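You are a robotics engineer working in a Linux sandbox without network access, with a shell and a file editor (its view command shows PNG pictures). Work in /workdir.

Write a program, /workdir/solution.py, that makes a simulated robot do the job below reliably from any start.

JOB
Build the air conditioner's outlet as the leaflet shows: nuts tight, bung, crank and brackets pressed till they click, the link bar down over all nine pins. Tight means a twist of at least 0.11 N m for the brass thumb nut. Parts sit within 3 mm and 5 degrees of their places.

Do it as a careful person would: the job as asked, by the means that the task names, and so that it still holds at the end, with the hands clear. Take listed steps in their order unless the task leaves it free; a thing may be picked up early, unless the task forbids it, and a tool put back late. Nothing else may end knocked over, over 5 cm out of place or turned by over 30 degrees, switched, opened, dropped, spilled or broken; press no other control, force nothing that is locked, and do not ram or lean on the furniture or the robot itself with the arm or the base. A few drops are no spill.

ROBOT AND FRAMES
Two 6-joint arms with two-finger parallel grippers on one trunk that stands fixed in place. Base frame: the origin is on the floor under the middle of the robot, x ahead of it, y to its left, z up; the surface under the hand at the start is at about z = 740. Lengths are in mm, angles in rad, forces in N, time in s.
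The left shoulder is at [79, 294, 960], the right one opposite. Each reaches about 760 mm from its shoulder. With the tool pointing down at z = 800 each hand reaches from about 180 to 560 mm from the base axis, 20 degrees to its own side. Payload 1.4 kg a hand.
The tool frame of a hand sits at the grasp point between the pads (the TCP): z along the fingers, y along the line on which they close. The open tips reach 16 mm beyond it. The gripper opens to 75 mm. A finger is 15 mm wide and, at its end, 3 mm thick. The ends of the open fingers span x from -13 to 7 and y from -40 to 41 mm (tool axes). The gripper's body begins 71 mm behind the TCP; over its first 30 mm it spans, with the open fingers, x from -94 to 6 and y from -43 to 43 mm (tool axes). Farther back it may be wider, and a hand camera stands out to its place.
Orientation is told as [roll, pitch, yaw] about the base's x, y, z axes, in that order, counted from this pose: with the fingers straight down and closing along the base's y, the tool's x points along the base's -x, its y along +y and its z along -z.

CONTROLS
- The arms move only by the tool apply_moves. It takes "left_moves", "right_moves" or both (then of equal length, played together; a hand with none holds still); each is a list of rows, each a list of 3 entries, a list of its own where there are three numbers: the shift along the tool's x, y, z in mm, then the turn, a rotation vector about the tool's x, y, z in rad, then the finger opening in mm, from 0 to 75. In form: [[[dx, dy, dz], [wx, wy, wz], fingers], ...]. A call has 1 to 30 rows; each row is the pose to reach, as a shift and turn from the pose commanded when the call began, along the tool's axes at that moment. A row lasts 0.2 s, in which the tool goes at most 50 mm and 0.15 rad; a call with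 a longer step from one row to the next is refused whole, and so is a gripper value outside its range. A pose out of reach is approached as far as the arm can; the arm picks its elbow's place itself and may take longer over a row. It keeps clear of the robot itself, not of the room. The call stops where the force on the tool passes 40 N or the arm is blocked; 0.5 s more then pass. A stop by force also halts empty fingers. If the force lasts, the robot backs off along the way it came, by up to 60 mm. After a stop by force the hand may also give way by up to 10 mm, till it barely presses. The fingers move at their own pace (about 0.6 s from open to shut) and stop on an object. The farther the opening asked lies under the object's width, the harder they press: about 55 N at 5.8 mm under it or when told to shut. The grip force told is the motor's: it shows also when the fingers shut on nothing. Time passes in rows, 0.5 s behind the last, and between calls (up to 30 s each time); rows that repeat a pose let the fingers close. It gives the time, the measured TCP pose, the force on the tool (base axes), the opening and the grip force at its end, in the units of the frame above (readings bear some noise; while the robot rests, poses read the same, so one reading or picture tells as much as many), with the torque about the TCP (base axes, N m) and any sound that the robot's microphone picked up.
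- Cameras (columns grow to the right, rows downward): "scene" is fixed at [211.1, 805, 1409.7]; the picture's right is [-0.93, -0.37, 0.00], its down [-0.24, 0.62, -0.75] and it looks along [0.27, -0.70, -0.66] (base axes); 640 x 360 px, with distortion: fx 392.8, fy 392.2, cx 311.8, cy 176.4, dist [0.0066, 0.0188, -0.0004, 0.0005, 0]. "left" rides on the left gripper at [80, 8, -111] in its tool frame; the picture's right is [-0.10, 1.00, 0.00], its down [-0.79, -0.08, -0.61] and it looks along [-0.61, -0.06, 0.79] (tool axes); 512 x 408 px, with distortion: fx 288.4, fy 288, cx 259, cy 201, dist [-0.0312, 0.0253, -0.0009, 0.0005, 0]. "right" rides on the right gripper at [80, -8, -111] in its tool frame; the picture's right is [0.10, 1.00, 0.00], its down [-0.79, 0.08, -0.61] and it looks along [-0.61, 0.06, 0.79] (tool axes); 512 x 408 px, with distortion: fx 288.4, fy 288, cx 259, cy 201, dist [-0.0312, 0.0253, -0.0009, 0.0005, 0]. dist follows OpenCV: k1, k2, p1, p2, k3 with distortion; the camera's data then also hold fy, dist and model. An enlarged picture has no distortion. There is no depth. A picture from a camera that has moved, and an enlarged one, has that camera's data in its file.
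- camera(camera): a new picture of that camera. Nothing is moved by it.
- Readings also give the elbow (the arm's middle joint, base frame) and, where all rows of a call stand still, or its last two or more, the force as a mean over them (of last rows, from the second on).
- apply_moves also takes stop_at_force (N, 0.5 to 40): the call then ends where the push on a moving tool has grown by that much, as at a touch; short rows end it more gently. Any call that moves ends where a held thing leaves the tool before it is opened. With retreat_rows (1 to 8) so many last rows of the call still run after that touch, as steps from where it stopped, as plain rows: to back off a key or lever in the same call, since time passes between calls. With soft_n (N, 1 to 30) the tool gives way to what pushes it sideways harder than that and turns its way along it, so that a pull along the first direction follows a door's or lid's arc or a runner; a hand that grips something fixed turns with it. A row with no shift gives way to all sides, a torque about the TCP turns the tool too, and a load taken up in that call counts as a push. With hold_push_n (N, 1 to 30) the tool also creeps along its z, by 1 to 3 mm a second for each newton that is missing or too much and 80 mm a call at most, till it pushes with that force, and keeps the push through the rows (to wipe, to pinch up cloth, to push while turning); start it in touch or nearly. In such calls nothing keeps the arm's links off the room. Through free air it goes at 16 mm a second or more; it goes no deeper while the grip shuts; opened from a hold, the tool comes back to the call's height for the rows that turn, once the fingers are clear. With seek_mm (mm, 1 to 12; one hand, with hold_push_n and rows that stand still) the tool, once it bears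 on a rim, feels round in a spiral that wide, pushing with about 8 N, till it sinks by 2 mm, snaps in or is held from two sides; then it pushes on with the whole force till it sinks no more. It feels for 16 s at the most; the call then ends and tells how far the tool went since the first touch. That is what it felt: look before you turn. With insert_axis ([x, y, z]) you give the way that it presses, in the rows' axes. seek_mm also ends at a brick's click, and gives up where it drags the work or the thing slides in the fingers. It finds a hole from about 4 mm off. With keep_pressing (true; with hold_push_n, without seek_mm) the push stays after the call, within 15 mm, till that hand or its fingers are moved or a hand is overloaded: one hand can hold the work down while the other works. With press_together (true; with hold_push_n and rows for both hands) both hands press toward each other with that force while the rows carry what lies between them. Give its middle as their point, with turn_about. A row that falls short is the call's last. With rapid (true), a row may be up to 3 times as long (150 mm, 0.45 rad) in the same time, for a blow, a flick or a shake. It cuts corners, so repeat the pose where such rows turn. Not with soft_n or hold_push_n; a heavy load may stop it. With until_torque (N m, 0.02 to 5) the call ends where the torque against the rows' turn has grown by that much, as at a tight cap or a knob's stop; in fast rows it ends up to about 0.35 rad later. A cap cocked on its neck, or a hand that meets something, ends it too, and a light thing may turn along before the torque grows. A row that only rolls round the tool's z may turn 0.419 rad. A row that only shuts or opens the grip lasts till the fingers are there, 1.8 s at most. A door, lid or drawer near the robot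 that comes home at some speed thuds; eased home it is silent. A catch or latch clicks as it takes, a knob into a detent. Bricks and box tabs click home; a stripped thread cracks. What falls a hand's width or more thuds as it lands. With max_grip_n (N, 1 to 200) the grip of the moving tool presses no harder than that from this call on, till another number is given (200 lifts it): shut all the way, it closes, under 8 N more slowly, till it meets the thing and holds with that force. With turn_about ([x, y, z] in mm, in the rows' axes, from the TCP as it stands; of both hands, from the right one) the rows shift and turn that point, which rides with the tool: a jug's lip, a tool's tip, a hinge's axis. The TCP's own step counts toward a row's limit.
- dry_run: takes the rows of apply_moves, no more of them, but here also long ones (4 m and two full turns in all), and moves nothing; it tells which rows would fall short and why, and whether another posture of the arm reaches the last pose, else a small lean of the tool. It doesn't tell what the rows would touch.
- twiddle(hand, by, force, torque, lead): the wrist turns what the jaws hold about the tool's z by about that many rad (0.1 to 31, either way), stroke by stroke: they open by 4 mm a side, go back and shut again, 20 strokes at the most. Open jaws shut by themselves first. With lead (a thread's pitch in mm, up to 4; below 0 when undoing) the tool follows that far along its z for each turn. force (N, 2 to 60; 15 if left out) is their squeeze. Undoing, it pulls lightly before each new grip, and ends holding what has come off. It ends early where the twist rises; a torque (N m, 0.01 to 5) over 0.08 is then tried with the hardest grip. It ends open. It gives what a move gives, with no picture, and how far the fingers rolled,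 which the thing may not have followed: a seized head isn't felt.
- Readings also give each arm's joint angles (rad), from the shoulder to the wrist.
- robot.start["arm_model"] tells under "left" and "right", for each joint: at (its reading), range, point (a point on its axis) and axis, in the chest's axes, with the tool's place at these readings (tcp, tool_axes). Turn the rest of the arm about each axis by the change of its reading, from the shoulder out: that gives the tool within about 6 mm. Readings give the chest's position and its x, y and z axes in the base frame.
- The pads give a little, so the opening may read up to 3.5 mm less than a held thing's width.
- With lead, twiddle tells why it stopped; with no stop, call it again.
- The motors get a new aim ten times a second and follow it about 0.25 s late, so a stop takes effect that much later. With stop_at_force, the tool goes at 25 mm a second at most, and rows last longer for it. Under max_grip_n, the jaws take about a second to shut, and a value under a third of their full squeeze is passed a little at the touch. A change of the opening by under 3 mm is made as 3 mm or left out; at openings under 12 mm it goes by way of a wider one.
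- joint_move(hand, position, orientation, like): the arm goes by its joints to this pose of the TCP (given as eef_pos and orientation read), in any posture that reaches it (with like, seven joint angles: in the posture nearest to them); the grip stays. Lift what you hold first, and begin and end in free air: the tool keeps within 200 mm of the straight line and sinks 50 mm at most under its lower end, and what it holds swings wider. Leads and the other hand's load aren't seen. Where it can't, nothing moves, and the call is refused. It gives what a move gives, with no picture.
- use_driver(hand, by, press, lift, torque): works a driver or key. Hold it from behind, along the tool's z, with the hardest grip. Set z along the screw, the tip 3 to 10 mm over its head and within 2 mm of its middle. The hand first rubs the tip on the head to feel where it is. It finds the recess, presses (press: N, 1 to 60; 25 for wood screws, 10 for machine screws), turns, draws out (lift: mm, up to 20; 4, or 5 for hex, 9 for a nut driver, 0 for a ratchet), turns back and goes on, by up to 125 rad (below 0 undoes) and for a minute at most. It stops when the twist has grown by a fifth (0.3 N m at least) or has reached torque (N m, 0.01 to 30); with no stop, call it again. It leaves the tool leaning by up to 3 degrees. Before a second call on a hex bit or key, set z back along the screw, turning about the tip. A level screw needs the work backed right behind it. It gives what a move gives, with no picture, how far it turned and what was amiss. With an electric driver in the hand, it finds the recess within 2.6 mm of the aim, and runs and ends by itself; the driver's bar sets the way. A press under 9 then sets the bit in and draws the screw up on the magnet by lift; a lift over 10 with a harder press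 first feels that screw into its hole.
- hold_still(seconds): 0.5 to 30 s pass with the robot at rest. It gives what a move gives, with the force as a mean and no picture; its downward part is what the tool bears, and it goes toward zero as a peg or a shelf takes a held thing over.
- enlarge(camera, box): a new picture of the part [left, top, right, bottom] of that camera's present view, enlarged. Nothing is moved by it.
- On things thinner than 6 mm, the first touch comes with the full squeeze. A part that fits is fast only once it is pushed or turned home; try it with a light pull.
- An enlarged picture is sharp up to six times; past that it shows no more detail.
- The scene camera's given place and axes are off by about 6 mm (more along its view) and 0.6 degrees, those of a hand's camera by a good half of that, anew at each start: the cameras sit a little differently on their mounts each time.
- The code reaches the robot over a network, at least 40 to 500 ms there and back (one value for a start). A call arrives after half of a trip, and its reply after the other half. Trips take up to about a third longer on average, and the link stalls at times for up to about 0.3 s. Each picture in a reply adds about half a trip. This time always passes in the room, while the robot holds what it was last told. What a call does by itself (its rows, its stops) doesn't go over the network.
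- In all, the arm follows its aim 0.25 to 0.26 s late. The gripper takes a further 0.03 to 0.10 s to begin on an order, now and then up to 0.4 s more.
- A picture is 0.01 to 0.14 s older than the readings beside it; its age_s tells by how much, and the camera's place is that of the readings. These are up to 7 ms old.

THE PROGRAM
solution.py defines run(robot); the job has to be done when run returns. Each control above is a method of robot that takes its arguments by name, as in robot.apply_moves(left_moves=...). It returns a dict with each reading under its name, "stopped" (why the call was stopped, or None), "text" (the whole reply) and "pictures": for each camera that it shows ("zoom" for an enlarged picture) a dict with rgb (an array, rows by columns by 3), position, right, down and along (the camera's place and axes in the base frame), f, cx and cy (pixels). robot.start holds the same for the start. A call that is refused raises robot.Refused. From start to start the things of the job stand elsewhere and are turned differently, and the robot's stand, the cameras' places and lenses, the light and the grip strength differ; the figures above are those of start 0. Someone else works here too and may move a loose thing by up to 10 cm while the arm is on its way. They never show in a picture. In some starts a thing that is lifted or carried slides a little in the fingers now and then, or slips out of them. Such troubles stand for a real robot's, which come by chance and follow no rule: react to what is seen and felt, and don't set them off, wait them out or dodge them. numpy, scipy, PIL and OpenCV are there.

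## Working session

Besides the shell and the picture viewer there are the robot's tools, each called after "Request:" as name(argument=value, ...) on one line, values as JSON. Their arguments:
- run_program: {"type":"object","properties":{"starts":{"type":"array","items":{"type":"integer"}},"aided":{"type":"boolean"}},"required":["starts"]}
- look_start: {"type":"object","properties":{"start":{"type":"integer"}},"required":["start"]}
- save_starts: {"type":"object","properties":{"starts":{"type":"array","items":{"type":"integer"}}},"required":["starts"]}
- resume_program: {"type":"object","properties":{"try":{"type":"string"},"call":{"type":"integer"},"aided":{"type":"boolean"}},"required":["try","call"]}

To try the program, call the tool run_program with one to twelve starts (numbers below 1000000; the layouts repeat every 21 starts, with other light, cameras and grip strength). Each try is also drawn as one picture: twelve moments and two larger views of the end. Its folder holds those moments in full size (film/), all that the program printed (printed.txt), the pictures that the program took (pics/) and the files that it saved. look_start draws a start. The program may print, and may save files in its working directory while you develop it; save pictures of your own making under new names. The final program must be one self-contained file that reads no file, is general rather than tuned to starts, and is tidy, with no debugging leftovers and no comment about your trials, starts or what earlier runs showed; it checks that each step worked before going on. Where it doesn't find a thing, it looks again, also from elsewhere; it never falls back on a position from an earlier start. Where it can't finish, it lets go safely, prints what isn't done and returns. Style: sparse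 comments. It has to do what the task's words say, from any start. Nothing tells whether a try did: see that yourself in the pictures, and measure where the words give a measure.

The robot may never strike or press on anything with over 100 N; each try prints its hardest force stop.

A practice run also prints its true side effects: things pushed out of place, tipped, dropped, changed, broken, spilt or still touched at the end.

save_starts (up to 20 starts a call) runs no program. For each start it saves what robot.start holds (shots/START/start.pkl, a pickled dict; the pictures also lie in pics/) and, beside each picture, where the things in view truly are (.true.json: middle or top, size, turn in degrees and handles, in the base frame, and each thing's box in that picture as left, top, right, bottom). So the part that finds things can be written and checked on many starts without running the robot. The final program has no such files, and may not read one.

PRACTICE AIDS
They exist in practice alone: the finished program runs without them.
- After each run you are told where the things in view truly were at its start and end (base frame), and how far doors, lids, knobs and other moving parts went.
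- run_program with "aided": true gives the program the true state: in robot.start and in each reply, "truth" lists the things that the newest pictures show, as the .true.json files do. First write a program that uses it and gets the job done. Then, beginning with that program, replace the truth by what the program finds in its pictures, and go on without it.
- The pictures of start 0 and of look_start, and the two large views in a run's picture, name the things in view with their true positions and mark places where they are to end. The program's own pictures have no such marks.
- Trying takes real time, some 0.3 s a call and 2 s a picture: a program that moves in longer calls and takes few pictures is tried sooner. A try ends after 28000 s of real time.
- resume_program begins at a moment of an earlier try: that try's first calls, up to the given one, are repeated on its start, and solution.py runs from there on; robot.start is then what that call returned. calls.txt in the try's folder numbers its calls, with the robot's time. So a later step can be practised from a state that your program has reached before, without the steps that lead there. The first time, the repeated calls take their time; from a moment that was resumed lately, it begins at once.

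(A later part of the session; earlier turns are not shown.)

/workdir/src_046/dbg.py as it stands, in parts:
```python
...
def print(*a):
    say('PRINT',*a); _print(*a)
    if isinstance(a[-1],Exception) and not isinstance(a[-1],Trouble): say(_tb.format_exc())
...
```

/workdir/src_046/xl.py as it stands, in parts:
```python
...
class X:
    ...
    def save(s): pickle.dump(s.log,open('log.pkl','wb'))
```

```bash
cd /workdir; sed -n 172,305p runs/046_start170/out.txt | cut -c1-220; cat src/job.py
```

```text
 311 c151     ! r F [-6.  -2.8  1. ] M [0.03, 0.0, -0.05] z768.3 w 21.3 right hand out of reach, approached as far as the arm can: row 1 (row 1: the arm is stretched; short by 0.0 mm and 0.052 rad)
 313 c153     v61 see base 0.97/219 s10 [-4.3 -1.  -0.1  0.1 -0.  -0.2] 
 313 c154     v62 see base 0.97/140 s3 [-0.2 -0.1  0.   0.  -0.1  0. ] 
 313 c154     v62 see bung 1.00/35 s1 [ 0.4  0.3  0.1  1.7 -0.9 -0. ] 
 313 c154  measure bung [-20.1  42.2   5.8] [ 0.6  1.5 75. ] ray [ 6.4 -6.6  3.9] base [604.1   6.5] -92.2
 313 c154    misfit [0.2 0.3]
 313 c154 FITTED bung base [604.1   6.5 739.5] y-92 t0
 313 c154 FIT motor [158.   13.    3.9] cpu140
 321 c156       trim [ -9.6  -5.1 -12.2] 0.4
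 321 c157     way 0.52 [ 546.3 -298.7  740.1] y-0 t0
 321 c157     v63 see parts block 0.97/45 s2 [ 0.   1.5  1.  -0.  -0.   0.2] 
 321 c158     v64 see motor 0.95/153 s0 [-0.  -0.   0.4  0.1 -0.3 -0. ] 
 321 c158   examine motor True [ 369.1 -322.8  740. ] y-102 t0 w1.37
 321 c158  carry motor right w28.1 cost3.8 from [ 367.1 -327.6  762.4] y68 t20 to [ 609.9 -157.   765.7] y78 t20 base
 328 c159       trim [-0.3  0.1 -1.1] 0.5
 328 c160     v65 see motor 0.92/128 s7 [ 0.1 -2.4  0.6 -0.6 -0.  -0. ] 
 331 c161       trim [ 0.1 -0.6  0.8] 0.1
 331 c162     v66 see motor 0.91/125 s1 [ 0.  -0.4  0.2 -0.3 -0.   0.1] 
 335 c164     v67 see motor 0.90/153 s3 [ 0.5 -0.8  0.3 -0.3  0.1  0.1] 
 339 c168     v68 held motor 0.90/128 s1 [-0.7 -0.1  0.   0.4 -1.7 -0.1] 
 339 c168  picked inhand [-0.2  0.   0.2  0.4 -1.9 -0.2]
 339 c168  place w 26.1 58.1
 345 c170       trim [-0.  -1.6  0. ] 0.4
 345 c171     v69 see base 0.89/121 s10 [ 3.4 -0.5 -2.1 -0.1  0.2 -0.1] 
 345 c172     v70 see base 0.84/126 s2 [ 0.   0.1 -0.5  0.   0.2 -0. ] 
 345 c172     v70 held motor 0.83/104 s0 [ 0.1  0.  -0.   0.1  0.5 -0.1] 
 345 c172      at [-2.9 -0.8 42.8] [ 0.1 -0.4 -0. ] F [-0.1  0.1  0.9]
 348 c173       trim [ 0.7 -0.4 -0.3] 0.4
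 348 c174     v71 see base 0.99/130 s7 [-0.9 -4.5 -1.  -0.1  0.2  0.2] 
 348 c174     v71 held motor 0.90/105 s0 [ 0.  -0.   0.  -0.   0.4 -0.1] 
 348 c174      at [ 1.3 -0.  18.9] [ 0.2 -0.6  0.1] F [-5.7 -0.3  1.1]
 351 c175       trim [ 0.7  0.2 -0.3] 0.2
 351 c176     v72 see base 0.94/119 s2 [-0.5  0.7 -0.1  0.   0.   0.1] 
 351 c176     v72 held motor 0.89/105 s0 [ 0.  -0.  -0.  -0.   0.1 -0. ] 
 351 c176      at [ 0.9 -0.2 18.5] [ 0.2  0.  -0.1] F [-2.5 -0.2 -0.3]
 351 c176    misfit [ 1.  18.6]
 353 c178     v73 see base 0.95/131 s0 [-0.1  0.3 -0.3 -0.2  0.2  0.1] 
 353 c178     v73 held motor 0.86/105 s0 [-0.1 -0.1  0.1  0.   0.  -0.2] 
 353 c178      at [-0.8  0.   9.4] [0.1 0.4 0.1] F [ 2.9 -0.3 -0.6]
 353 c178    misfit [1.  9.2]
 356 c179  placed F [ 5.7 -0.2  1.5]
 356 c179    release w 26.1
 360 c182     v74 see base 0.98/130 s0 [ 0.2  0.5  0.3  0.  -0.  -0.1] 
 360 c183     v75 see base 0.94/122 s1 [-0.1 -0.3 -0.3 -0.   0.1  0. ] 
 360 c183     v75 see motor 0.88/104 s1 [ 0.7 -0.3  0.7 -1.  -0.1 -0.1] 
 360 c183  measure motor [158.3  13.7   4.4] [ 0.1 -0.8 -0.1] ray [-1.5  0.2  9.9] base [607.5   3.4] -91.9
 360 c183    misfit [0.8 0.8]
 360 c183    misfit [0.8 0.8]
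 360 c183 FITTED motor base [607.5   3.4 739.4] y-92 t0
 360 c183 FIT nut [132.   13.   23.3] cpu147
 367 c185       trim [-0.1  0.1  1.3] 0.2
 367 c186     way 0.79 [ 546.3 -298.5  740.1] y-0 t0
 367 c186     v76 see parts block 1.00/105 s1 [ 0.1  0.3  0.8  0.  -0.1 -0.1] 
 367 c186   forget nut [ 426.1 -234.6  739.9] y-0 t0
 367 c186   forget nut [ 426.1 -234.6  739.9] y-0 t0
 367 c186 PRINT again: the nut is not where it seemed to be
 372 c188       trim [-0.1  1.8  0.6] 0.4
 372 c189     v77 see base 0.93/83 s12 [-2.5 -1.3 -1.9  0.1  0.4 -0.3] 
 372 c189     way 1.16 [ 546.3 -298.5  740.1] y-0 t0
 372 c189     v77 see parts block 1.00/84 s13 [ 2.3 -0.1  1.1 -0.3 -0.3 -0.1] 
 372 c190     v78 see nut 0.97/85 s0 [ 0.   0.  -0.2 -0.1  0.5 -0.2] 
 372 c190   examine nut True [ 466.3 -197.3  740. ] y-0 t0 w1.44
 372 c190  carry nut right w19.8 cost4.3 from [ 461.  -197.3  761.1] y180 t30 to [ 609.7 -127.8  783.7] y163 t30 base
 377 c192       trim [0.1 0.3 0.2] 0.2
 377 c193     v79 see nut 0.92/86 s2 [-1.5  0.8  0.6 -0.1  0.5 -0. ] 
 380 c194       trim [-0.2  0.6 -0.2] 0.1
 380 c195     v80 see nut 0.97/90 s1 [-0.9 -0.   0.5 -0.2  0.3 -0. ] 
 383 c197     v81 see nut 0.93/123 s4 [-0.8  0.7  0.8 -0.2  0.1 -0. ] 
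 388 c201     v82 held nut 0.95/88 s2 [ 0.6 -0.1 -1.9  0.4  0.3  0.8] 
 388 c201  picked inhand [-0.4  0.  -0.6  0.3  0.3  0.9]
 388 c201  place w 18.6 57.8
 392 c203       trim [-0.7  0.2  0.3] 0.3
 392 c204     v83 see base 0.95/198 s2 [-1.9  0.6 -0.9 -0.   0.2 -0.1] 
 392 c205     v84 see base 0.90/183 s1 [-0.1  0.1  0.1  0.1  0.  -0. ] 
 392 c205     v84 held nut 0.99/43 s0 [-0.1  0.   0.   0.1  0.2  0. ] 
 392 c205      at [ 1.3 -0.4 40.7] [-0.  -0.   0.3] F [-2.1 -0.2 -0.2]
 395 c206       trim [-0.1 -1.1  0.5] 0.2
 395 c207     v85 see base 0.89/144 s2 [ 0.3 -0.7  0.1  0.  -0.1 -0.1] 
 395 c207     v85 held nut 0.97/54 s0 [ 0.1 -0.  -0.2  0.1  0.1  0.2] 
 395 c207      at [-0.4 -0.6 18.1] [0.1 0.2 0.1] F [-1.9 -1.5 -0.2]
 395 c207    misfit [ 0.4 18.1]
 398 c209     v86 see base 0.96/110 s0 [-0.4 -0.   0.1  0.  -0.1 -0. ] 
 398 c209     v86 held nut 0.99/59 s0 [ 0.  -0.  -0.1  0.1 -0.1  0.1] 
 398 c209      at [ 0.4 -0.3  9.2] [-0.  -0.  -0.1] F [-1.1 -0.7  0.1]
 398 c209    misfit [1.  9.3]
 400 c210  placed F [ 1.6 -0.2  3.2]
 400 c210    release w 18.3
 404 c213     v87 see base 0.97/187 s2 [-1.5  1.4  0.5 -0.   0.   0. ] 
 404 c214     v88 see base 0.94/113 s2 [-0.  -0.   0.3  0.1 -0.  -0.1] 
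 404 c214     v88 see nut 0.96/82 s0 [ 0.   0.2  0.6  0.2  0.7 -0.2] 
 404 c214  measure nut [131.8  13.1  28.8] [-0.6  0.2 75. ] ray [-1.8 -7.4  6.4] base [603.9   4.4] -92.2
 404 c214    misfit [0.2 5.6]
 404 c214    misfit [0.2 5.6]
 404 c214  stroke ('right', 35, array([ 1. ,  0. , 12.5]), np.float64(80.0), np.float64(-45.0))
 411 c216       trim [-0.1  0.1  0.1] 0.3
 411 c217     v89 see base 0.95/157 s14 [ 6.1 -0.4 -1.1 -0.  -0.1 -0.4] 
 411 c218     v90 see base 0.91/110 s2 [-0.1 -0.3  0.2 -0.   0.  -0.1] 
 411 c218     v90 see nut 0.95/90 s0 [ 0.4 -0.3  0.3 -0.7  0.3 -0.1] 
 411 c218  measure nut [132.2  13.4  29. ] [-0.2 -0.6 -0. ] ray [ 8.2 -1.4  5.6] base [608.8   4.6] -92.5
 415 c219       trim [-1.  -0.  -1.3] 0.3
 415 c220     v91 see base 0.90/192 s1 [1.2 0.5 0.2 0.  0.  0. ] 
 415 c221     v92 see base 0.81/110 s3 [-0.1 -0.4  0.  -0.1 -0.1  0. ] 
 415 c221     v92 see nut 0.92/95 s0 [ 0.3 -0.6  0.2 -0.7  0.2 -0. ] 
 415 c221  measure nut [132.3  13.3  29.1] [-0.2 -0.6 -0. ] ray [ 8.9 -1.3  4.3] base [609.7   5. ] -92.4
 431 c227    turn {'until_torque': 0.09} True 18 F [-6.4 -3.3 15.5] M [-0.09, 0.16, 0.09] w 19.2 17.2 yaw-49
 438 c230       trim [ 0.1 -0.2 -1. ] 0.1
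 438 c231     v93 see base 0.90/217 s1 [7.5 1.5 0.1 0.  0.  1.5] 
 438 c232     v94 see base 0.75/118 s1 [ 0.1  0.1 -0.1 -0.  -0.   0.1] 
 438 c232     v94 see nut 0.33/83 s17 [-6.   0.4 -1.6  0.7 -1.7 -0. ] BAD
 438 c232  measure nut None ray [ 8.8 -2.1  4.2] base [617.3   6.5] -90.9
 446 c236       trim [-0.9  0.  -2.3] 0.2
 446 c237     v95 see base 0.90/176 s16 [ 5.9  1.5  1.7  0.1 -0.2 -0. ] 
 446 c238     v96 see base 0.82/116 s2 [0.4 0.2 0.1 0.  0.  0. ] 
 446 c238     v96 see nut 0.32/88 s22 [-6.9  0.9  2.  -0.2 -1.2 -0. ] BAD
 446 c238  measure nut None ray [ 8.2 -2.2  5.2] base [622.3   7.7] -90.9
 450 c239       trim [ 0.4 -0.1 -1.2] 0.1
 450 c240     v97 see base 0.94/217 s7 [ 3.3  0.   0.2  0.   0.1 -0.2] 
 450 c241     v98 see base 0.76/123 s2 [ 0.1  0.2 -0.1 -0.1 -0.   0.1] 
 450 c241     v98 see nut 0.31/53 s25 [ -5.   -0.5 -10.8   0.6  -1.9  -0. ] BAD
 450 c241  measure nut None ray [ 8.8 -2.2  4.1] base [625.8   8. ] -90.9
 456 c245       trim [0.8 0.2 2.4] 0.2
 456 c246     v99 see base 0.96/166 s1 [-0.6 -0.6 -0.5 -0.   0.1 -0.1] 
 456 c247     v100 see base 0.79/118 s1 [ 0.2  0.2 -0.2 -0.   0.   0. ] 
 456 c247     v100 see nut 0.33/72 s21 [-4.7 -0.  -9.2 -0.3 -1.9 -0. ] BAD
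 456 c247  measure nut None ray [ 8.1 -2.2  5.4] base [625.8   7.7] -91.0
 460 c248       trim [ 1.5 -0.1  1.2] 0.5
 460 c249     v101 see base 0.92/196 s3 [-1.3 -0.4 -0.5  0.1  0.1  0. ] 
 460 c250     v102 see base 0.74/118 s2 [ 0.1  0.3 -0.2 -0.  -0.   0.1] 
 460 c250     v102 see nut 0.34/88 s20 [-6.3  1.8  0.4 -0.4 -1.4 -0. ] BAD
 460 c250  measure nut None ray [ 8.8 -2.1  4.3] base [624.9   7.3] -90.9
 464 c252     ! r F [ 0.9  1.  -3.8] M [0.02, 0.02, 0.0] z787.1 w 29.1 stopped in row 5 (right hand): the force on the tool passed its limit at 40 N (the readings are from after the stop); the commanded pose is now the m
 464 c252 PRINT again: the fingers did not close on the nut
 464 c252  stroke ('right', 45, array([ 1. ,  0. , 12.5]), np.float64(75.0), np.float64(-40.0))
 468 c254       trim [3.1 0.6 7. ] 1.3


# ---------------------------------------------------------------- the job

PARKED = ((220, 500, 990), 30)
FINGER_VIEWS = (((420, 100, 900), -10, 10), ((400, 200, 900), -30, 10), ((440, 40, 900), -20, 20))
SURVEY = (((400, 150, 980), -10, 10), ((480, 40, 1000), -50, 20, 20), ((450, 250, 1000), -60, 10, 10),
          ((400, 170, 990), -80, -10, 10), ((310, 240, 990), -40), ((215, 200, 980), -90),
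          ((420, 440, 1010), -80, -20, 10), ((460, 390, 990), 110, -10, -10), ((370, 320, 980), 120, 0, -10),
          ((215, 330, 980), 90))
SNAP_TRAVEL = {BUNG: 4.5, CRANK: 3.0, BRACKET: 3.0}
# Where a hole is sought, along and across the camera's line of sight, which the pictures tell least about.
NUDGES = ((0, 0), (0, 0), (-2.2, 0), (1.8, 0), (-4.4, 0), (0, 1.3), (0, -1.3), (3.8, 0), (-1, 0))
# Sideways shift and rise, counted from the rim, of a part that feels for its hole.
SPIRAL = ([((0.5 + i / 18) * circle(1, 6)[i % 6], 0.5 - i / 8) for i in range(24)] +
          [(np.zeros(2), z) for z in (-3, -3.7, -4.4, -5, -5.1, -5)])
# A nut is drawn up to this twist, under this push, in turns of so many degrees, once it is this near its seat.
TIGHT, LEAN, WRENCHES, SNUG_AT = 0.18, 16.0, (11, 14, 17), 1.8
VANE_PIN = shift(0, 17, 58)
OFF_CENTRE = 1.4
AXES = np.vstack([np.eye(3), -np.eye(3)])


class Trouble(Exception):
    """Something didn't go as it was meant to."""


@contextlib.contextmanager
def going_on():
    try:
        yield
    except Trouble as trouble:
        print('again:', trouble)


def mirrored(hand, p, yaw, pitch=0, roll=0):
    s = SIDE[hand]
    return aimed((p[0], p[1] * s, p[2]), yaw * s, pitch, roll * s)


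def surroundings(kind, T, margin):
    box = np.stack(np.meshgrid(*zip(kind.low - margin, kind.high + margin)), -1).reshape(-1, 3)
    return apply(T, box)


def misfit(kind, T, goal):
    """How far the part's foot lies beside its goal and over it, each at worst."""
    outline = oblong(kind.low[0], kind.high[0], kind.low[1], kind.high[1])
    foot = level(outline * (1 if kind in (BAR, LOUVRE) else 0.5), 0)
    d = apply(T, foot) - apply(goal, foot)
    return np.hypot(d[:, 0], d[:, 1]).max(), d[:, 2].max()


def near_end(kind, T, hand):
    ends = apply(T, [(side * (kind.high[0] - 30), 0, 5) for side in (1, -1)])
    return min(ends, key=lambda p: shoulder_distance(hand, p))


def in_place(kind, T, seat):
    d = inv(seat) @ T
    yaw = wrap(heading(d) / DEG, kind.turn) if kind.turn else 0
    beside, over = misfit(kind, d, rot_z(heading(d) - yaw * DEG))
    if kind is LOUVRE:
        # Once it is down between the brackets' prongs, it can be off only lengthwise.
        return abs(d[0, 3]) < 4.5 and beside < 8 and over < 7
    widest, highest = {NUT: (2.7, 2.5 + LEFT_AT[NUT]), BAR: (3.2, 3.6)}.get(kind, (2.7, 2.5))
    return beside < widest and over < highest and abs(yaw) < 4 and tilt(d) < 4.5 * DEG


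class Job:
    def __init__(self, robot):
        self.belief = Belief(robot.start)
        self.scene = Scene(self.belief)
        self.planner = Planner(self.scene)
        self.arms = {hand: Arm(robot, hand, self.belief) for hand in SIDE}
        self.lost, self.searches = collections.defaultdict(list), -1
        self.busy = sorted(SIDE, key=lambda hand: abs(self.arms[hand].read[1, 3]))

    # ------------------------------------------------------------ getting about

    def use(self, hand):
        """That arm, with the other one out of its way."""
        for other in [h for h in self.busy if h != hand]:
            self.travel(self.arms[other], mirrored(other, *PARKED), 75)
            self.busy.remove(other)
        self.busy = [hand] * (hand is not None)
        return self.arms.get(hand)

    def travel(self, arm, T, opening=None):
        for _ in range(3):
            way = self.planner.way(arm, T, opening or 0)
            if arm.swing(way[:-1]) and arm.swing(way[-1:], 4, opening):
                return arm.trim()
            if arm.held:
                self.check_load(arm)
        raise Trouble('the arm was stopped on its way')

    def go(self, arm, T, step, stir=0, **how):
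        if not arm.line(T, step, stir, **how):
            if arm.held:
                self.check_load(arm)
            raise Trouble('the arm was stopped')

    def hover(self, arm, T, step=6, **how):
        self.go(arm, T, step, 6, **how)
        if arm.force[2] < 4:
            arm.trim()

    def hit(self, arm, T):
        """Brings the tool to T, and rather a little too low than too high."""
        lower = 0.0
        for _ in range(4):
            miss = (arm.pose() - T)[:3, 3]
            if np.hypot(*miss[:2]) < 0.9 and -1.5 < miss[2] < 0.4 + lower / 2:
                return
            lower = np.clip(lower + 0.6 * miss[2], 0, 1.5)
            self.go(arm, raised(T, -lower), 2, 5)

    # ------------------------------------------------------------ looking

    def calibrate(self, arm):
        for view in FINGER_VIEWS:
            self.travel(arm, mirrored(arm.hand, *view), 75)
            views = [arm.look()] + [arm.look(apply(arm.pose(), [(0, y, 4)]), 4) for y in (-38, 38)]
            if self.belief.match_fingers(arm.hand, views):
                return
        raise Trouble('the fingers do not show in their camera')

    def survey(self, first=False, doubted=()):
        """Looks all over the table; the loose things of the doubted kinds are found anew."""
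        views = []
        for hand in sorted(SIDE, key=lambda h: h not in self.busy):
            arm = self.use(hand)
            if first:
                self.calibrate(arm)
            for view in SURVEY:
                self.travel(arm, mirrored(hand, *view), 75)
                views.append(arm.look())
        for thing in [t for kind in doubted for t in self.scene.loose(kind)]:
            self.scene.forget(thing)
        self.scene.study(views)
        if self.scene.base is None:
            raise Trouble('the base was not found')

    def approach(self, hand, p, which=0, wide=False):
        """Brings a camera, if it can be that hand's, close to p; which tells from which side."""
        options, hands = [], sorted(SIDE, key=lambda h: h != hand)
        for short in range(0, 400, 60):
< truncated lines 283-650 >
...shortfall(spare) + 8, self.scene.base.T[0, 3] - nearest)
                if far <= 8 or not self.slide(far):
                    return

    def way_out(self, thing, goal, spare_seats):
        """Where no usual grip serves: the leg of a rougher one, or None once base or part has been drawn nearer."""
        far = self.planner.shortfall(thing, goal)
        if far and self.slide(far + 8):
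            return None
        leg = thing.kind in SMALL and self.planner.rough_leg(thing)
        if not leg and self.drag(thing):
            return None
        leg = leg or self.planner.leg(thing, goal, spare_seats, give=6.0)
        if leg is None:
            self.survey(doubted=(RACK, VANE_BLOCK, PARTS_BLOCK))
            raise Trouble('no grip reaches the %s and its place' % thing.kind.name)
        return leg

    # ------------------------------------------------------------ nuts

    def tighten(self, nut, seat):
        """Runs the nut down in light strokes, then draws it tight."""
        base = self.scene.base
        plan = self.planner.stroke(nut, apply(base.T @ seat, (0, 0, NUT_GRIP)))
        if plan is None:
            raise Trouble('there is no room to turn the nut')
        hand, pitch, pad, first, last = plan
        arm, height = self.use(hand), (nut.seat - seat)[2, 3]

        def stud():
            return (base.T @ seat)[:2, 3]

        def grip(yaw, at, lower=0.0):
            return aimed((*at, TABLE + seat[2, 3] + height + NUT_GRIP - lower), yaw, pitch) @ pose(-pad)

        def sweep(a, b, step):
            return np.linspace(a, b, math.ceil(abs(a - b) / step) + 1)[1:]

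        def sight():
            nonlocal height
            if not self.sight(arm, base):
                raise Trouble('the base does not lie as it did')
            sits = self.read_seat(arm, nut, raised(seat, height))
            self.belief.forget(nut)
            if sits is not None:
                height = (sits - seat)[2, 3]
            nut.seat = raised(seat, height)

        def let_go():
            arm.fingers(NUT_OPENING, 2)
            arm.line(raised(arm.pose(), 30), 8, 2)

        def seize(around):
            """Shuts the fingers lightly on the nut; they come down anew unless they are around it already."""
            for _ in range(3):
                if not around:
                    self.travel(arm, raised(grip(first, stud()), 25), NUT_OPENING)
                    sight()
                self.hover(arm, grip(first, stud()), 5)
                sight()
                if gap(arm.pose(), grip(first, stud()))[0] < 5:
                    self.hit(arm, grip(first, stud()))
                    if arm.fingers(0, max_grip_n=20) and 16.3 < arm.width < 20.5:
                        return
                let_go()
                around = False
            raise Trouble('the fingers did not close on the nut')

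        def swung(since):
            return abs(wrap(heading(base.T) - since)) > 2.5 * DEG

        def wrench(yaws, at):
            """Turns on with the hardest grip, leaning on the nut to hold the base; says whether it came tight."""
            def leaning(yaw, push):
                q = joints(hand, arm.aim(grip(yaw, at)))
                torque = push * arm.leverage(q, vec(*at, TABLE + seat[2, 3]))
                return forward(hand, q + torque * (1 / STIFFNESS + self.belief.flex(hand)))

            before = heading(base.T)
            arm.fingers(0, max_grip_n=200)
            arm.play([leaning(yaws[0], push) for push in np.linspace(2, LEAN, 8)])
            arm.play([leaning(yaw, LEAN) for yaw in yaws], until_torque=TIGHT)
            tight = 'torque grew' in arm.reply['text'] or arm.reply[hand + '_ft_torque'][2] > 1.7 * TIGHT
            arm.line(arm.pose(), 3, 3)
            let_go()
            self.sight(arm, base)
            return tight or swung(before)

        at, drift, facing, spans = None, np.zeros(2), heading(base.T), []
        for _ in range(int(3600 / (first - last)) + 8):
            seize(at is not None)
            if at is not None:
                # A stroke that dragged the base is steered the other way next time; one that swung it met a snug nut.
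                drift = np.clip(drift + 0.6 * (stud() - at), -3, 3)
                spans = spans or list(WRENCHES) * bool(swung(facing) and height < SNUG_AT)
            at, facing, now = stud(), heading(base.T), first
            if not spans:
                free = arm.play([arm.aim(grip(yaw, at - drift * (first - yaw) / (first - last), (first - yaw) / 360))
                                 for yaw in sweep(first, last, 7)], until_torque=TIGHT / 2)
                now = first - wrap(first - heading(arm.pose() @ DOWN) / DEG - 90, 360) - 90
                height -= (first - now) / 360
                spans = list(WRENCHES) * bool(not free and height < SNUG_AT)
            if spans and (now == first or now - spans[0] > last):
                nut.fast, at = wrench(sweep(now + 1.5, max(now - spans.pop(0), last), 1.5), at), None
                if nut.fast:
                    return
            else:
                arm.fingers(NUT_OPENING)
                arm.play([arm.aim(grip(yaw, stud())) for yaw in sweep(now, first, 7.5)])
        raise Trouble('the nut does not come tight')

    # ------------------------------------------------------------ steps

    def occupant(self, task):
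        seated = [t for t in self.scene.all(task.kind) if t.seat is not None]
        return next((t for t in seated if gap(t.seat, task.seat)[0] < 12), None)

    def done(self, task):
        thing = self.occupant(task)
        return thing is not None and (thing.fast or task.kind not in CLICKING + (NUT,))

    def target(self, task):
        """The task's seat; the crank's follows the motor, which has some play on its studs."""
        motor = self.occupant(TASKS[1])
        if task.kind is CRANK and motor:
            self.settle(nearest_hand(motor.middle()), motor, motor.seat, motor.seat)
            return shift(*motor.seat[:2, 3], task.seat[2, 3])
        return task.seat

    def settle(self, hand, thing, guess, seat, trusting=False):
        """Measures a part on the base and counts it as fitted or loose; a hidden one may be trusted to sit."""
        thing.seat = guess
        sits = self.measure(hand, thing, guess, seat)
        bolted = thing.kind is MOTOR and any(nut.fast for nut in self.scene.all(NUT))
        sure = thing.fast or bolted or trusting and sits is None
        if not sure and (sits is None or thing.kind in CLICKING or not in_place(thing.kind, sits, seat)):
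            thing.seat, thing.lodged = None, sits is not None
            T = self.scene.base.T @ (guess if sits is None else sits)
            self.belief.put(thing, T, (1, 1, 1, 1, 1, 2), on=self.scene.base)
            raise Trouble('the %s does not sit in its place' % thing.kind.name)
        thing.seat = guess if sits is None else sits
        self.belief.forget(thing)

    def choose(self, kind, goal):
        """The loose part to take next, and a hand to look at it; parts on the base or behind it go first."""
        options = []
        for thing in self.scene.loose(kind):
            leg = self.planner.leg(thing, goal, detours=False)
            far = gap(thing.T, self.planner.world(goal))[0]
            p, base = thing.middle(), self.scene.base.T
            behind = p[0] > base[0, 3] and abs(apply(inv(base), p)[0]) < BASE.high[0]
            hand = leg.hand if leg else nearest_hand(p)
            cost = (leg.cost if leg else 50) + far / 500 - 200 * self.scene.on_base(thing) - 100 * behind
            options.append((cost, thing, hand))
        return min(options, key=lambda o: o[0])[1:]

    def fit(self, task):
        """Brings the task's part into its place; says False if the vanes must be seen to first."""
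        kind, thing, troubles = task.kind, None, 0
        goal = Site(self.target(task), self.scene.base, task.entry, 0)
        spare = [t.seat for t in TASKS if t.kind is kind and t is not task and not self.occupant(t)]
        self.planner.shunned.clear()
        for _ in range(24):
            try:
                if kind is NUT and self.occupant(task):
                    self.tighten(self.occupant(task), task.seat)
                if self.done(task) or troubles > 8:
                    break
                if kind is VANE:
                    self.uncover()
                if thing not in self.scene.things:
                    self.search(kind)
                    if not self.scene.loose(kind):
                        raise Trouble('no %s is to be seen' % kind.name)
                    thing, hand = self.choose(kind, goal)
                self.inspect(thing, hand)
                leg = self.planner.leg(thing, goal, spare) or self.way_out(thing, goal, spare)
                if leg is None:
                    continue
                hand = leg.hand
                self.carry(thing, leg, spare)
                if leg.site is goal:
                    self.settle(hand, thing, raised(goal.T @ leg.onto, LEFT_AT[NUT] * (kind is NUT)), task.seat)
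            except Trouble as trouble:
                print('again:', trouble)
                troubles += 1
                if thing and thing not in self.scene.things:
                    self.lost[kind].append(vec(*thing.middle()[:2], TABLE))
                    thing = None
                if kind is BAR and not (thing and thing.lodged) and not self.recheck(VANE):
                    return False
        if not self.done(task):
            raise Trouble('the %s could not be fitted' % kind.name)
        if all(self.occupant(t) for t in TASKS if t.kind is kind):
            for other in self.scene.loose(kind):
                self.scene.forget(other)
        return True

    def recheck(self, kind):
        """Parts that only stand in their holes may have been turned or lifted since; says whether all still sit."""
        tasks = [t for t in TASKS if t.kind is kind]
        for task in tasks:
            thing = self.occupant(task)
            with going_on():
                self.settle(self.busy[0], thing, thing.seat, task.seat)
        return all(map(self.done, tasks))

    def uncover(self):
        """No vane is lifted while the link bar lies on them: it goes back on its rack first."""
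        for bar in [t for t in self.scene.standing() if t.kind is BAR and t.middle()[2] > TABLE + 55]:
            bar.seat, bar.lodged = None, True
            self.belief.put(bar, bar.T, (2, 2, 2, 1, 1, 1), on=self.scene.base)
            self.inspect(bar, nearest_hand(bar.middle()))
            sites = self.planner.sites(self.planner.relief(bar), BAR, bar.T, ())
            legs = [leg for leg in (self.planner.leg(bar, site, detours=False, give=1.5) for site in sites) if leg]
            if not legs:
                raise Trouble('the link bar cannot be taken off')
            self.carry(bar, min(legs, key=lambda leg: leg.cost), ())

    def turn_back(self, vane, task):
        """Turns a vane straight while its pin stays in the link bar."""
        goal = Site(task.seat, self.scene.base, task.entry, 0)
        leg = self.planner.leg(vane, goal, detours=False)
        if leg is None:
            raise Trouble('no grip reaches the vane')
        arm = self.use(leg.hand)
        self.grasp(arm, vane, leg)
        arm.line(self.planner.world(goal) @ inv(vane.T), 1.5, 6)
        self.release(arm, leg.last_clear)

    def align(self, trusting):
        """Says whether each vane's pin is in the link bar, and turns back the vanes that have been swung."""
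        for task in [t for t in TASKS if t.kind is VANE]:
            vane = self.occupant(task)
            for _ in range(3):
                try:
                    if vane.seat is None:
                        self.turn_back(vane, task)
                    self.settle(self.busy[0], vane, task.seat, task.seat, trusting)
                    break
                except Trouble as trouble:
                    print('again:', trouble)
                    if not vane.lodged or gap(vane.T @ VANE_PIN, self.scene.base.T @ task.seat @ VANE_PIN)[0] > 5.5:
                        break
            if not self.done(task):
                return False
        return True

    def slide_back(self, louvre, task, off):
        """Takes the louvre where it lies in its brackets and moves it lengthwise by as much as it is off."""
        base, louvre.seat = self.scene.base, None
        self.belief.put(louvre, base.T @ shift(off) @ task.seat, (0.3, 1, 2, 1, 0.3, 0.3), base.T, base)
        leg = self.planner.leg(louvre, Site(task.seat, base, task.entry, 0), detours=False)
        if leg is None:
            raise Trouble('no grip reaches the louvre')
        arm = self.use(leg.hand)
        self.grasp(arm, louvre, leg)
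        along, T = base.T[:3, 0], raised(arm.pose(), 1)
        goal = T[:3, 3] @ along - off
        for most in (3, 1, 1):
            miss = goal - arm.pose()[:3, 3] @ along
            T = pose(np.clip(miss, -most, most) * along) @ T
            if abs(miss) < 0.5 or not arm.line(T, 1, 6):
                break
        self.release(arm, leg.first_clear)

    def centre(self, task):
        """Brings the louvre near the middle of its lengthwise play; says whether it still sits."""
        louvre = self.occupant(task)
        for _ in range(3):
            off = 0 if louvre.seat is None else (louvre.seat - task.seat)[0, 3]
            if abs(off) <= OFF_CENTRE:
                break
            with going_on():
                self.slide_back(louvre, task, off)
            with going_on():
                self.settle(self.busy[0], louvre, shift(off / 3) @ task.seat, task.seat)
        return self.done(task)

    def assemble(self):
        """Takes the steps that are open; says whether the earlier ones have held."""
        for task in (t for t in TASKS if not self.done(t)):
            bar = task.kind is BAR
            if bar and not self.recheck(VANE) or not self.fit(task) or bar and not self.align(False):
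                return False
        return self.centre(TASKS[-1]) and self.recheck(BAR) and self.align(True)

    def retire(self):
        """Lets go of whatever the fingers still hold, and takes the hands away."""
        for arm in self.arms.values():
            if arm.held:
                self.lower(arm, arm.width)
            elif arm.opening < arm.width - 2:
                arm.fingers(arm.width + SPARES[1], 2)
        self.use(None)

    def run(self):
        try:
            self.use(None)
            self.survey(True)
            self.make_room()
            any(self.assemble() for _ in range(6))
        except Exception as trouble:
            print('stopped:', trouble)
        for task in TASKS:
            if not self.done(task):
                print('not done:', task.kind.name)
        try:
            self.retire()
        except Exception as trouble:
            print('the hands may not be clear:', trouble)


def run(robot):
    Job(robot).run()
```

```bash
cd /workdir; ls runs/046_start170 | head -20; sed -n 218,236p runs/046_start170/calls.txt | cut -c1-260; python - <<'E'
from PIL import Image
import glob
fs=['runs/046_start170/v%03d.jpg'%i for i in (90,91,92,93,94,96)]
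ims=[Image.open(f) for f in fs]
w,h=ims[0].size
M=Image.new('RGB',(w*3,h*2))
for i,im in enumerate(ims): M.paste(im.resize((w,h)),((i%3)*w,(i//3)*h))
M.save('/tmp/m.png'); print(M.size)
E
```

```text
calls.txt
film
film.png
fits.pkl
out.txt
pics
printed.txt
solution.py
v027.jpg
v028.jpg
v029.jpg
v050.jpg
v051.jpg
v052.jpg
v053.jpg
v054.jpg
v055.jpg
v056.jpg
v057.jpg
v058.jpg
218 411.8 s enlarge
219 415.2 s apply_moves
220 415.4 s camera
221 415.8 s enlarge
222 418.0 s apply_moves
223 419.8 s apply_moves
224 421.7 s apply_moves
225 423.5 s apply_moves
226 425.2 s apply_moves
227 430.6 s apply_moves
228 431.5 s apply_moves
229 435.9 s apply_moves
230 438.0 s apply_moves
231 438.1 s camera
232 439.6 s enlarge
233 441.0 s apply_moves
234 442.9 s apply_moves
235 444.1 s apply_moves
236 445.7 s apply_moves
(1536, 820)
```

View /tmp/m.png

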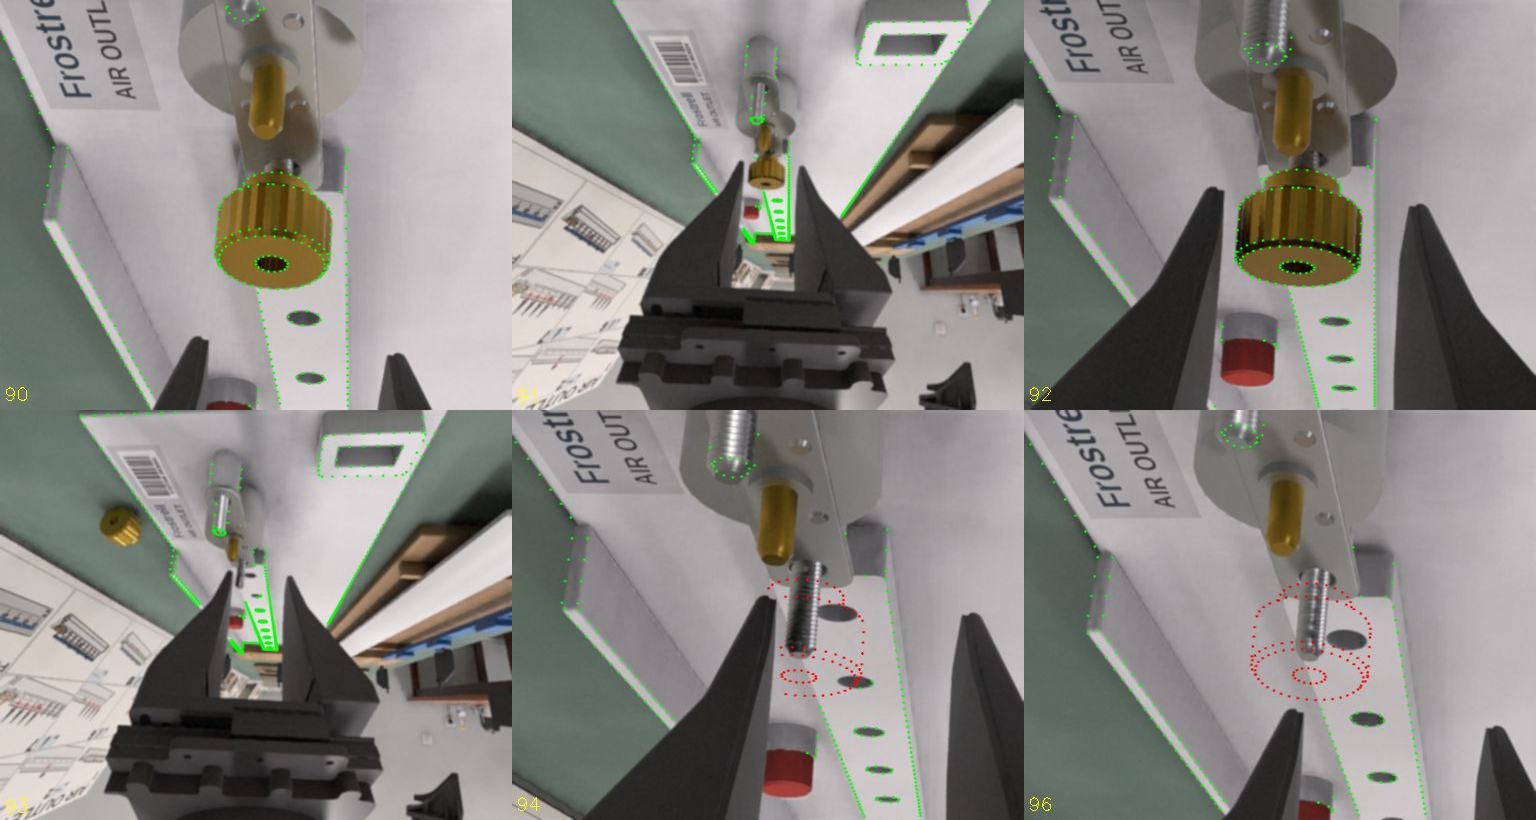

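```bash
cd /workdir; awk 'NR>=140 && NR<=330' src/job.py
```

```text
            self.scene.forget(thing)
        self.scene.study(views)
        if self.scene.base is None:
            raise Trouble('the base was not found')

    def approach(self, hand, p, which=0, wide=False):
        """Brings a camera, if it can be that hand's, close to p; which tells from which side."""
        options, hands = [], sorted(SIDE, key=lambda h: h != hand)
        for short in range(0, 400, 60):
            for hand in hands:
                if len(options) <= which:
                    near = p + short * unit((root(hand) - p) * (1, 1, 0))
                    options += [(hand, T) for T in self.planner.vantages(hand, near, wide)]
            if options:
                break
        else:
            raise Trouble('no camera gets near enough')
        hand, T = options[which % len(options)]
        arm = self.use(hand)
        self.travel(arm, T, 75)
        return arm

    def spot(self, view, board, slip=None, but=None):
        """Whether the board shows in the picture; where the louvre hides the base, the link bar stands in for it."""
        good = False
        if board.kind is BASE and any(t.held or t.seat is not None for t in self.scene.all(LOUVRE)):
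            for bar in [t for t in self.scene.all(BAR) if t.seat is not None and t is not but]:
                self.belief.put(bar, board.T @ bar.seat, (0.7, 0.5, 0.5, 1, 0.2, 0.15), board.T, board)
                good = self.scene.see(view, bar, 0.7).good
                self.belief.forget(bar)
        return self.scene.see(view, board, 0.6, None if good else slip).good or good

    def sight(self, arm, board):
        """Makes sure of where the base or a block lies; says whether it shows from here, about where it was."""
        self.belief.loosen(board, (1.5, 1.5, 0, 0, 0, 0.5))
        if self.spot(arm.look(), board, (8, 8, 0, 0, 0, 3)):
            return True
        for view in SURVEY[:4]:
            self.travel(arm, mirrored(arm.hand, *view))
            view = arm.look()
            if self.scene.see(view, board, 0.8, (8, 8, 0, 0, 0, 3)).good:
                break
            if self.scene.find_large(board.kind, [view], 0.6) and self.scene.see(view, board, 0.65).good:
                break
        return False

    def inspect(self, thing, hand):
        """Makes sure where and how a loose part lies; what isn't plain must be borne out from another side."""
        kind, guessed = thing.kind, False
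        for which in range(4 if kind in SMALL else 2):
            arm = self.approach(hand, thing.middle(), which)
            view = arm.look()
            self.scene.review(view)
            if thing not in self.scene.things:
                break
            if kind not in SMALL:
                self.belief.loosen(thing, (4, 4, 1, 0.5, 0.3, 1))
                found = self.scene.see(view, thing, 0.7)
                if found.worth > 0.5 and self.find_end(thing, hand) or found.good:
                    return
                continue
            view = arm.look(thing.middle() + (kind.radius + 18) * AXES, 4)
            if thing.lodged:
                self.belief.loosen(thing, (2, 2, 0.2, 0.3, 0.3, 4))
            if (thing.lodged or guessed) and self.scene.see(view, thing, 0.62 if guessed else 0.7).good:
                return
            guessed = self.scene.examine(view, thing)
            if guessed and (thing.worth > 1.25 or which == 3):
                return
        self.scene.mistaken.append((kind, thing.middle()))
        self.scene.forget(thing)
        raise Trouble('the %s is not where it seemed to be' % kind.name)

    def find_end(self, thing, hand):
        """Says whether the long part's end shows, once it has been sorted out."""
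        for _ in range(3):
            view = self.approach(hand, near_end(thing.kind, thing.T, hand)).look()
            as_thought = self.scene.sort_out(view, thing)
            shows = self.scene.see(view, thing, 0.7).good
            if as_thought:
                break
        return shows

    def seek(self, kind, p):
        self.searches += 1
        view = self.approach(nearest_hand(p), p, self.searches % 4, True).look()
        self.scene.review(view)
        if kind in SMALL:
            self.scene.find_small([view], True)
        else:
            any(self.scene.find_large(kind, [view], 0.7, fallen) for fallen in (None, 6, 28, 62))

    def search(self, kind):
        """Looks for a missing part around where one was lost, then all over the table, then along the base."""
        for p in self.lost[kind][::-1][:2] * 2:
            if self.scene.missing(kind):
                self.seek(kind, p)
        if not self.scene.loose(kind):
            self.survey()
        for x in (-130, 0, 130):
            if not self.scene.loose(kind):
                self.seek(kind, apply(self.scene.base.T, (x, 0, 0)))

    def check_load(self, arm, view=None, touched=True):
        """Sees how the part sits in the fingers now; it turns far only where it has touched something."""
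        thing = arm.held
        if arm.dropped or arm.width < arm.grip_width / 2:
            self.belief.reframe(thing, arm.hand, arm.q, arm.pose(), False)
            self.scene.forget(thing)
            arm.held = None
            arm.line(raised(arm.pose(), 30), 8, 2)
            raise Trouble('the %s has slipped out of the fingers' % thing.kind.name)
        view = view or arm.look(surroundings(thing.kind, arm.pose() @ thing.T, 8))
        self.belief.loosen(thing, (0.15, 0.05, 0.15, 0.1, 0.4, 0.1), np.zeros(3))
        return self.scene.see(view, thing, 0.5, (3, 0.3, 3, 1, 8 if touched else 3, 1))

    def read_seat(self, arm, thing, guess):
        """Where the part sits on the base as this camera sees it, or None if it doesn't show there."""
        base, kind = self.scene.base, thing.kind
        view = arm.look(surroundings(kind, base.T @ guess, 16), 4)
        self.spot(view, base, but=thing)
        spread = (1.5, 1.5, 3, 1.5, 1.5, 4 if kind.turn else 0.1) if kind in SMALL else (1.5, 1.5, 3, 2, 0.8, 0.4)
        self.belief.put(thing, base.T @ guess, spread, base.T, base)
        if kind is LOUVRE:
            self.scene.sort_out(view, thing)
        found = self.scene.see(view, thing, 0.6, (0, 0, 0, 0, 0, 20) if kind in (VANE, CRANK) else None)
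        return inv(base.T) @ thing.T if found.good else None

    def measure(self, hand, thing, guess, seat):
        """The part's pose on the base; a doubtful one is looked at again from elsewhere."""
        sits = None
        for which in range(-1, 3):
            T = self.scene.base.T @ guess
            p = near_end(LOUVRE, T, hand) if thing.kind is LOUVRE else apply(T, thing.kind.middle)
            if which >= 0 or hand in self.busy and self.arms[hand].sees(p):
                arm = self.arms[hand] if which < 0 else self.approach(hand, p, which)
                seen = self.read_seat(arm, thing, guess) if self.sight(arm, self.scene.base) else None
                if seen is not None and (sits is not None or in_place(thing.kind, seen, seat)):
                    return seen
                sits = sits if seen is None else seen
        return sits

    # ------------------------------------------------------------ picking and placing

    def grasp(self, arm, thing, leg):
        kind, grip = thing.kind, thing.T @ leg.G
        opening = self.planner.opening(thing, grip, leg.first_clear)
        clear = apply(thing.T, kind.shape.corners)[:, 2].max() - apply(grip, CLOUD)[:, 2].min() + 5
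        self.travel(arm, raised(grip, clear + 25), opening if kind is LOUVRE else min(leg.width + 40, 75))
        for rise in (clear, 0):
            found = self.scene.see(arm.look(surroundings(kind, thing.T, 15), 4), thing, 0.45)
            if found.shown and not found.good:
                raise Trouble('the %s does not lie as it did' % kind.name)
            if rise:
                self.hover(arm, raised(thing.T @ leg.G, rise), 12, opening=opening)
        self.go(arm, thing.T @ leg.G, 5, 6)
        self.scene.see(arm.look(surroundings(kind, thing.T, 8)), thing)
        self.hit(arm, thing.T @ leg.G)
        self.belief.reframe(thing, arm.hand, arm.q, arm.pose(), True)
        arm.held, arm.dropped, arm.clicked, thing.lodged = thing, False, False, False
        arm.fingers(0, max_grip_n=200)
        arm.grip_width = arm.width
        centre = apply(thing.T, leg.centre)
        thing.T = shift(y=-centre[1]) @ thing.T
        self.belief.loosen(thing, (0.4, 0.2, 0.4, 1, 2, 1.5), centre)
        if not -3.6 < arm.width - leg.width < 1.5 or arm.width < 0.7:
            self.release(arm, max(leg.first_clear, arm.width))
            raise Trouble('the fingers did not close on the %s' % kind.name)

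    def lift(self, arm, leg):
        start, kind = arm.pose(), arm.held.kind
        self.go(arm, raised(start, 14), 3.5)
        self.go(arm, raised(start, 40), 13, 2)
        found = self.check_load(arm)
        if found.amount > 25 and found.score < 0.25:
            self.go(arm, raised(start, 14), 13)
            arm.line(start, 3.5, 2)
            self.release(arm, leg.first_clear)
            raise Trouble('the %s has turned in the fingers' % kind.name)

    def release(self, arm, clear):
        thing, T = arm.held, arm.pose()
        self.belief.reframe(thing, arm.hand, arm.q, T, False)
        self.belief.loosen(thing, (1, 1, 2, 2, 2, 2 * bool(thing.kind.turn)))
        arm.held = None
        arm.fingers(self.planner.opening(thing, T, clear), 2)
        arm.line(raised(T, 35), 7, 2)

    def watch(self, arm, anchor, goal, touched=False):
        """One picture of the held part together with where it is to go."""
        thing = arm.held
```

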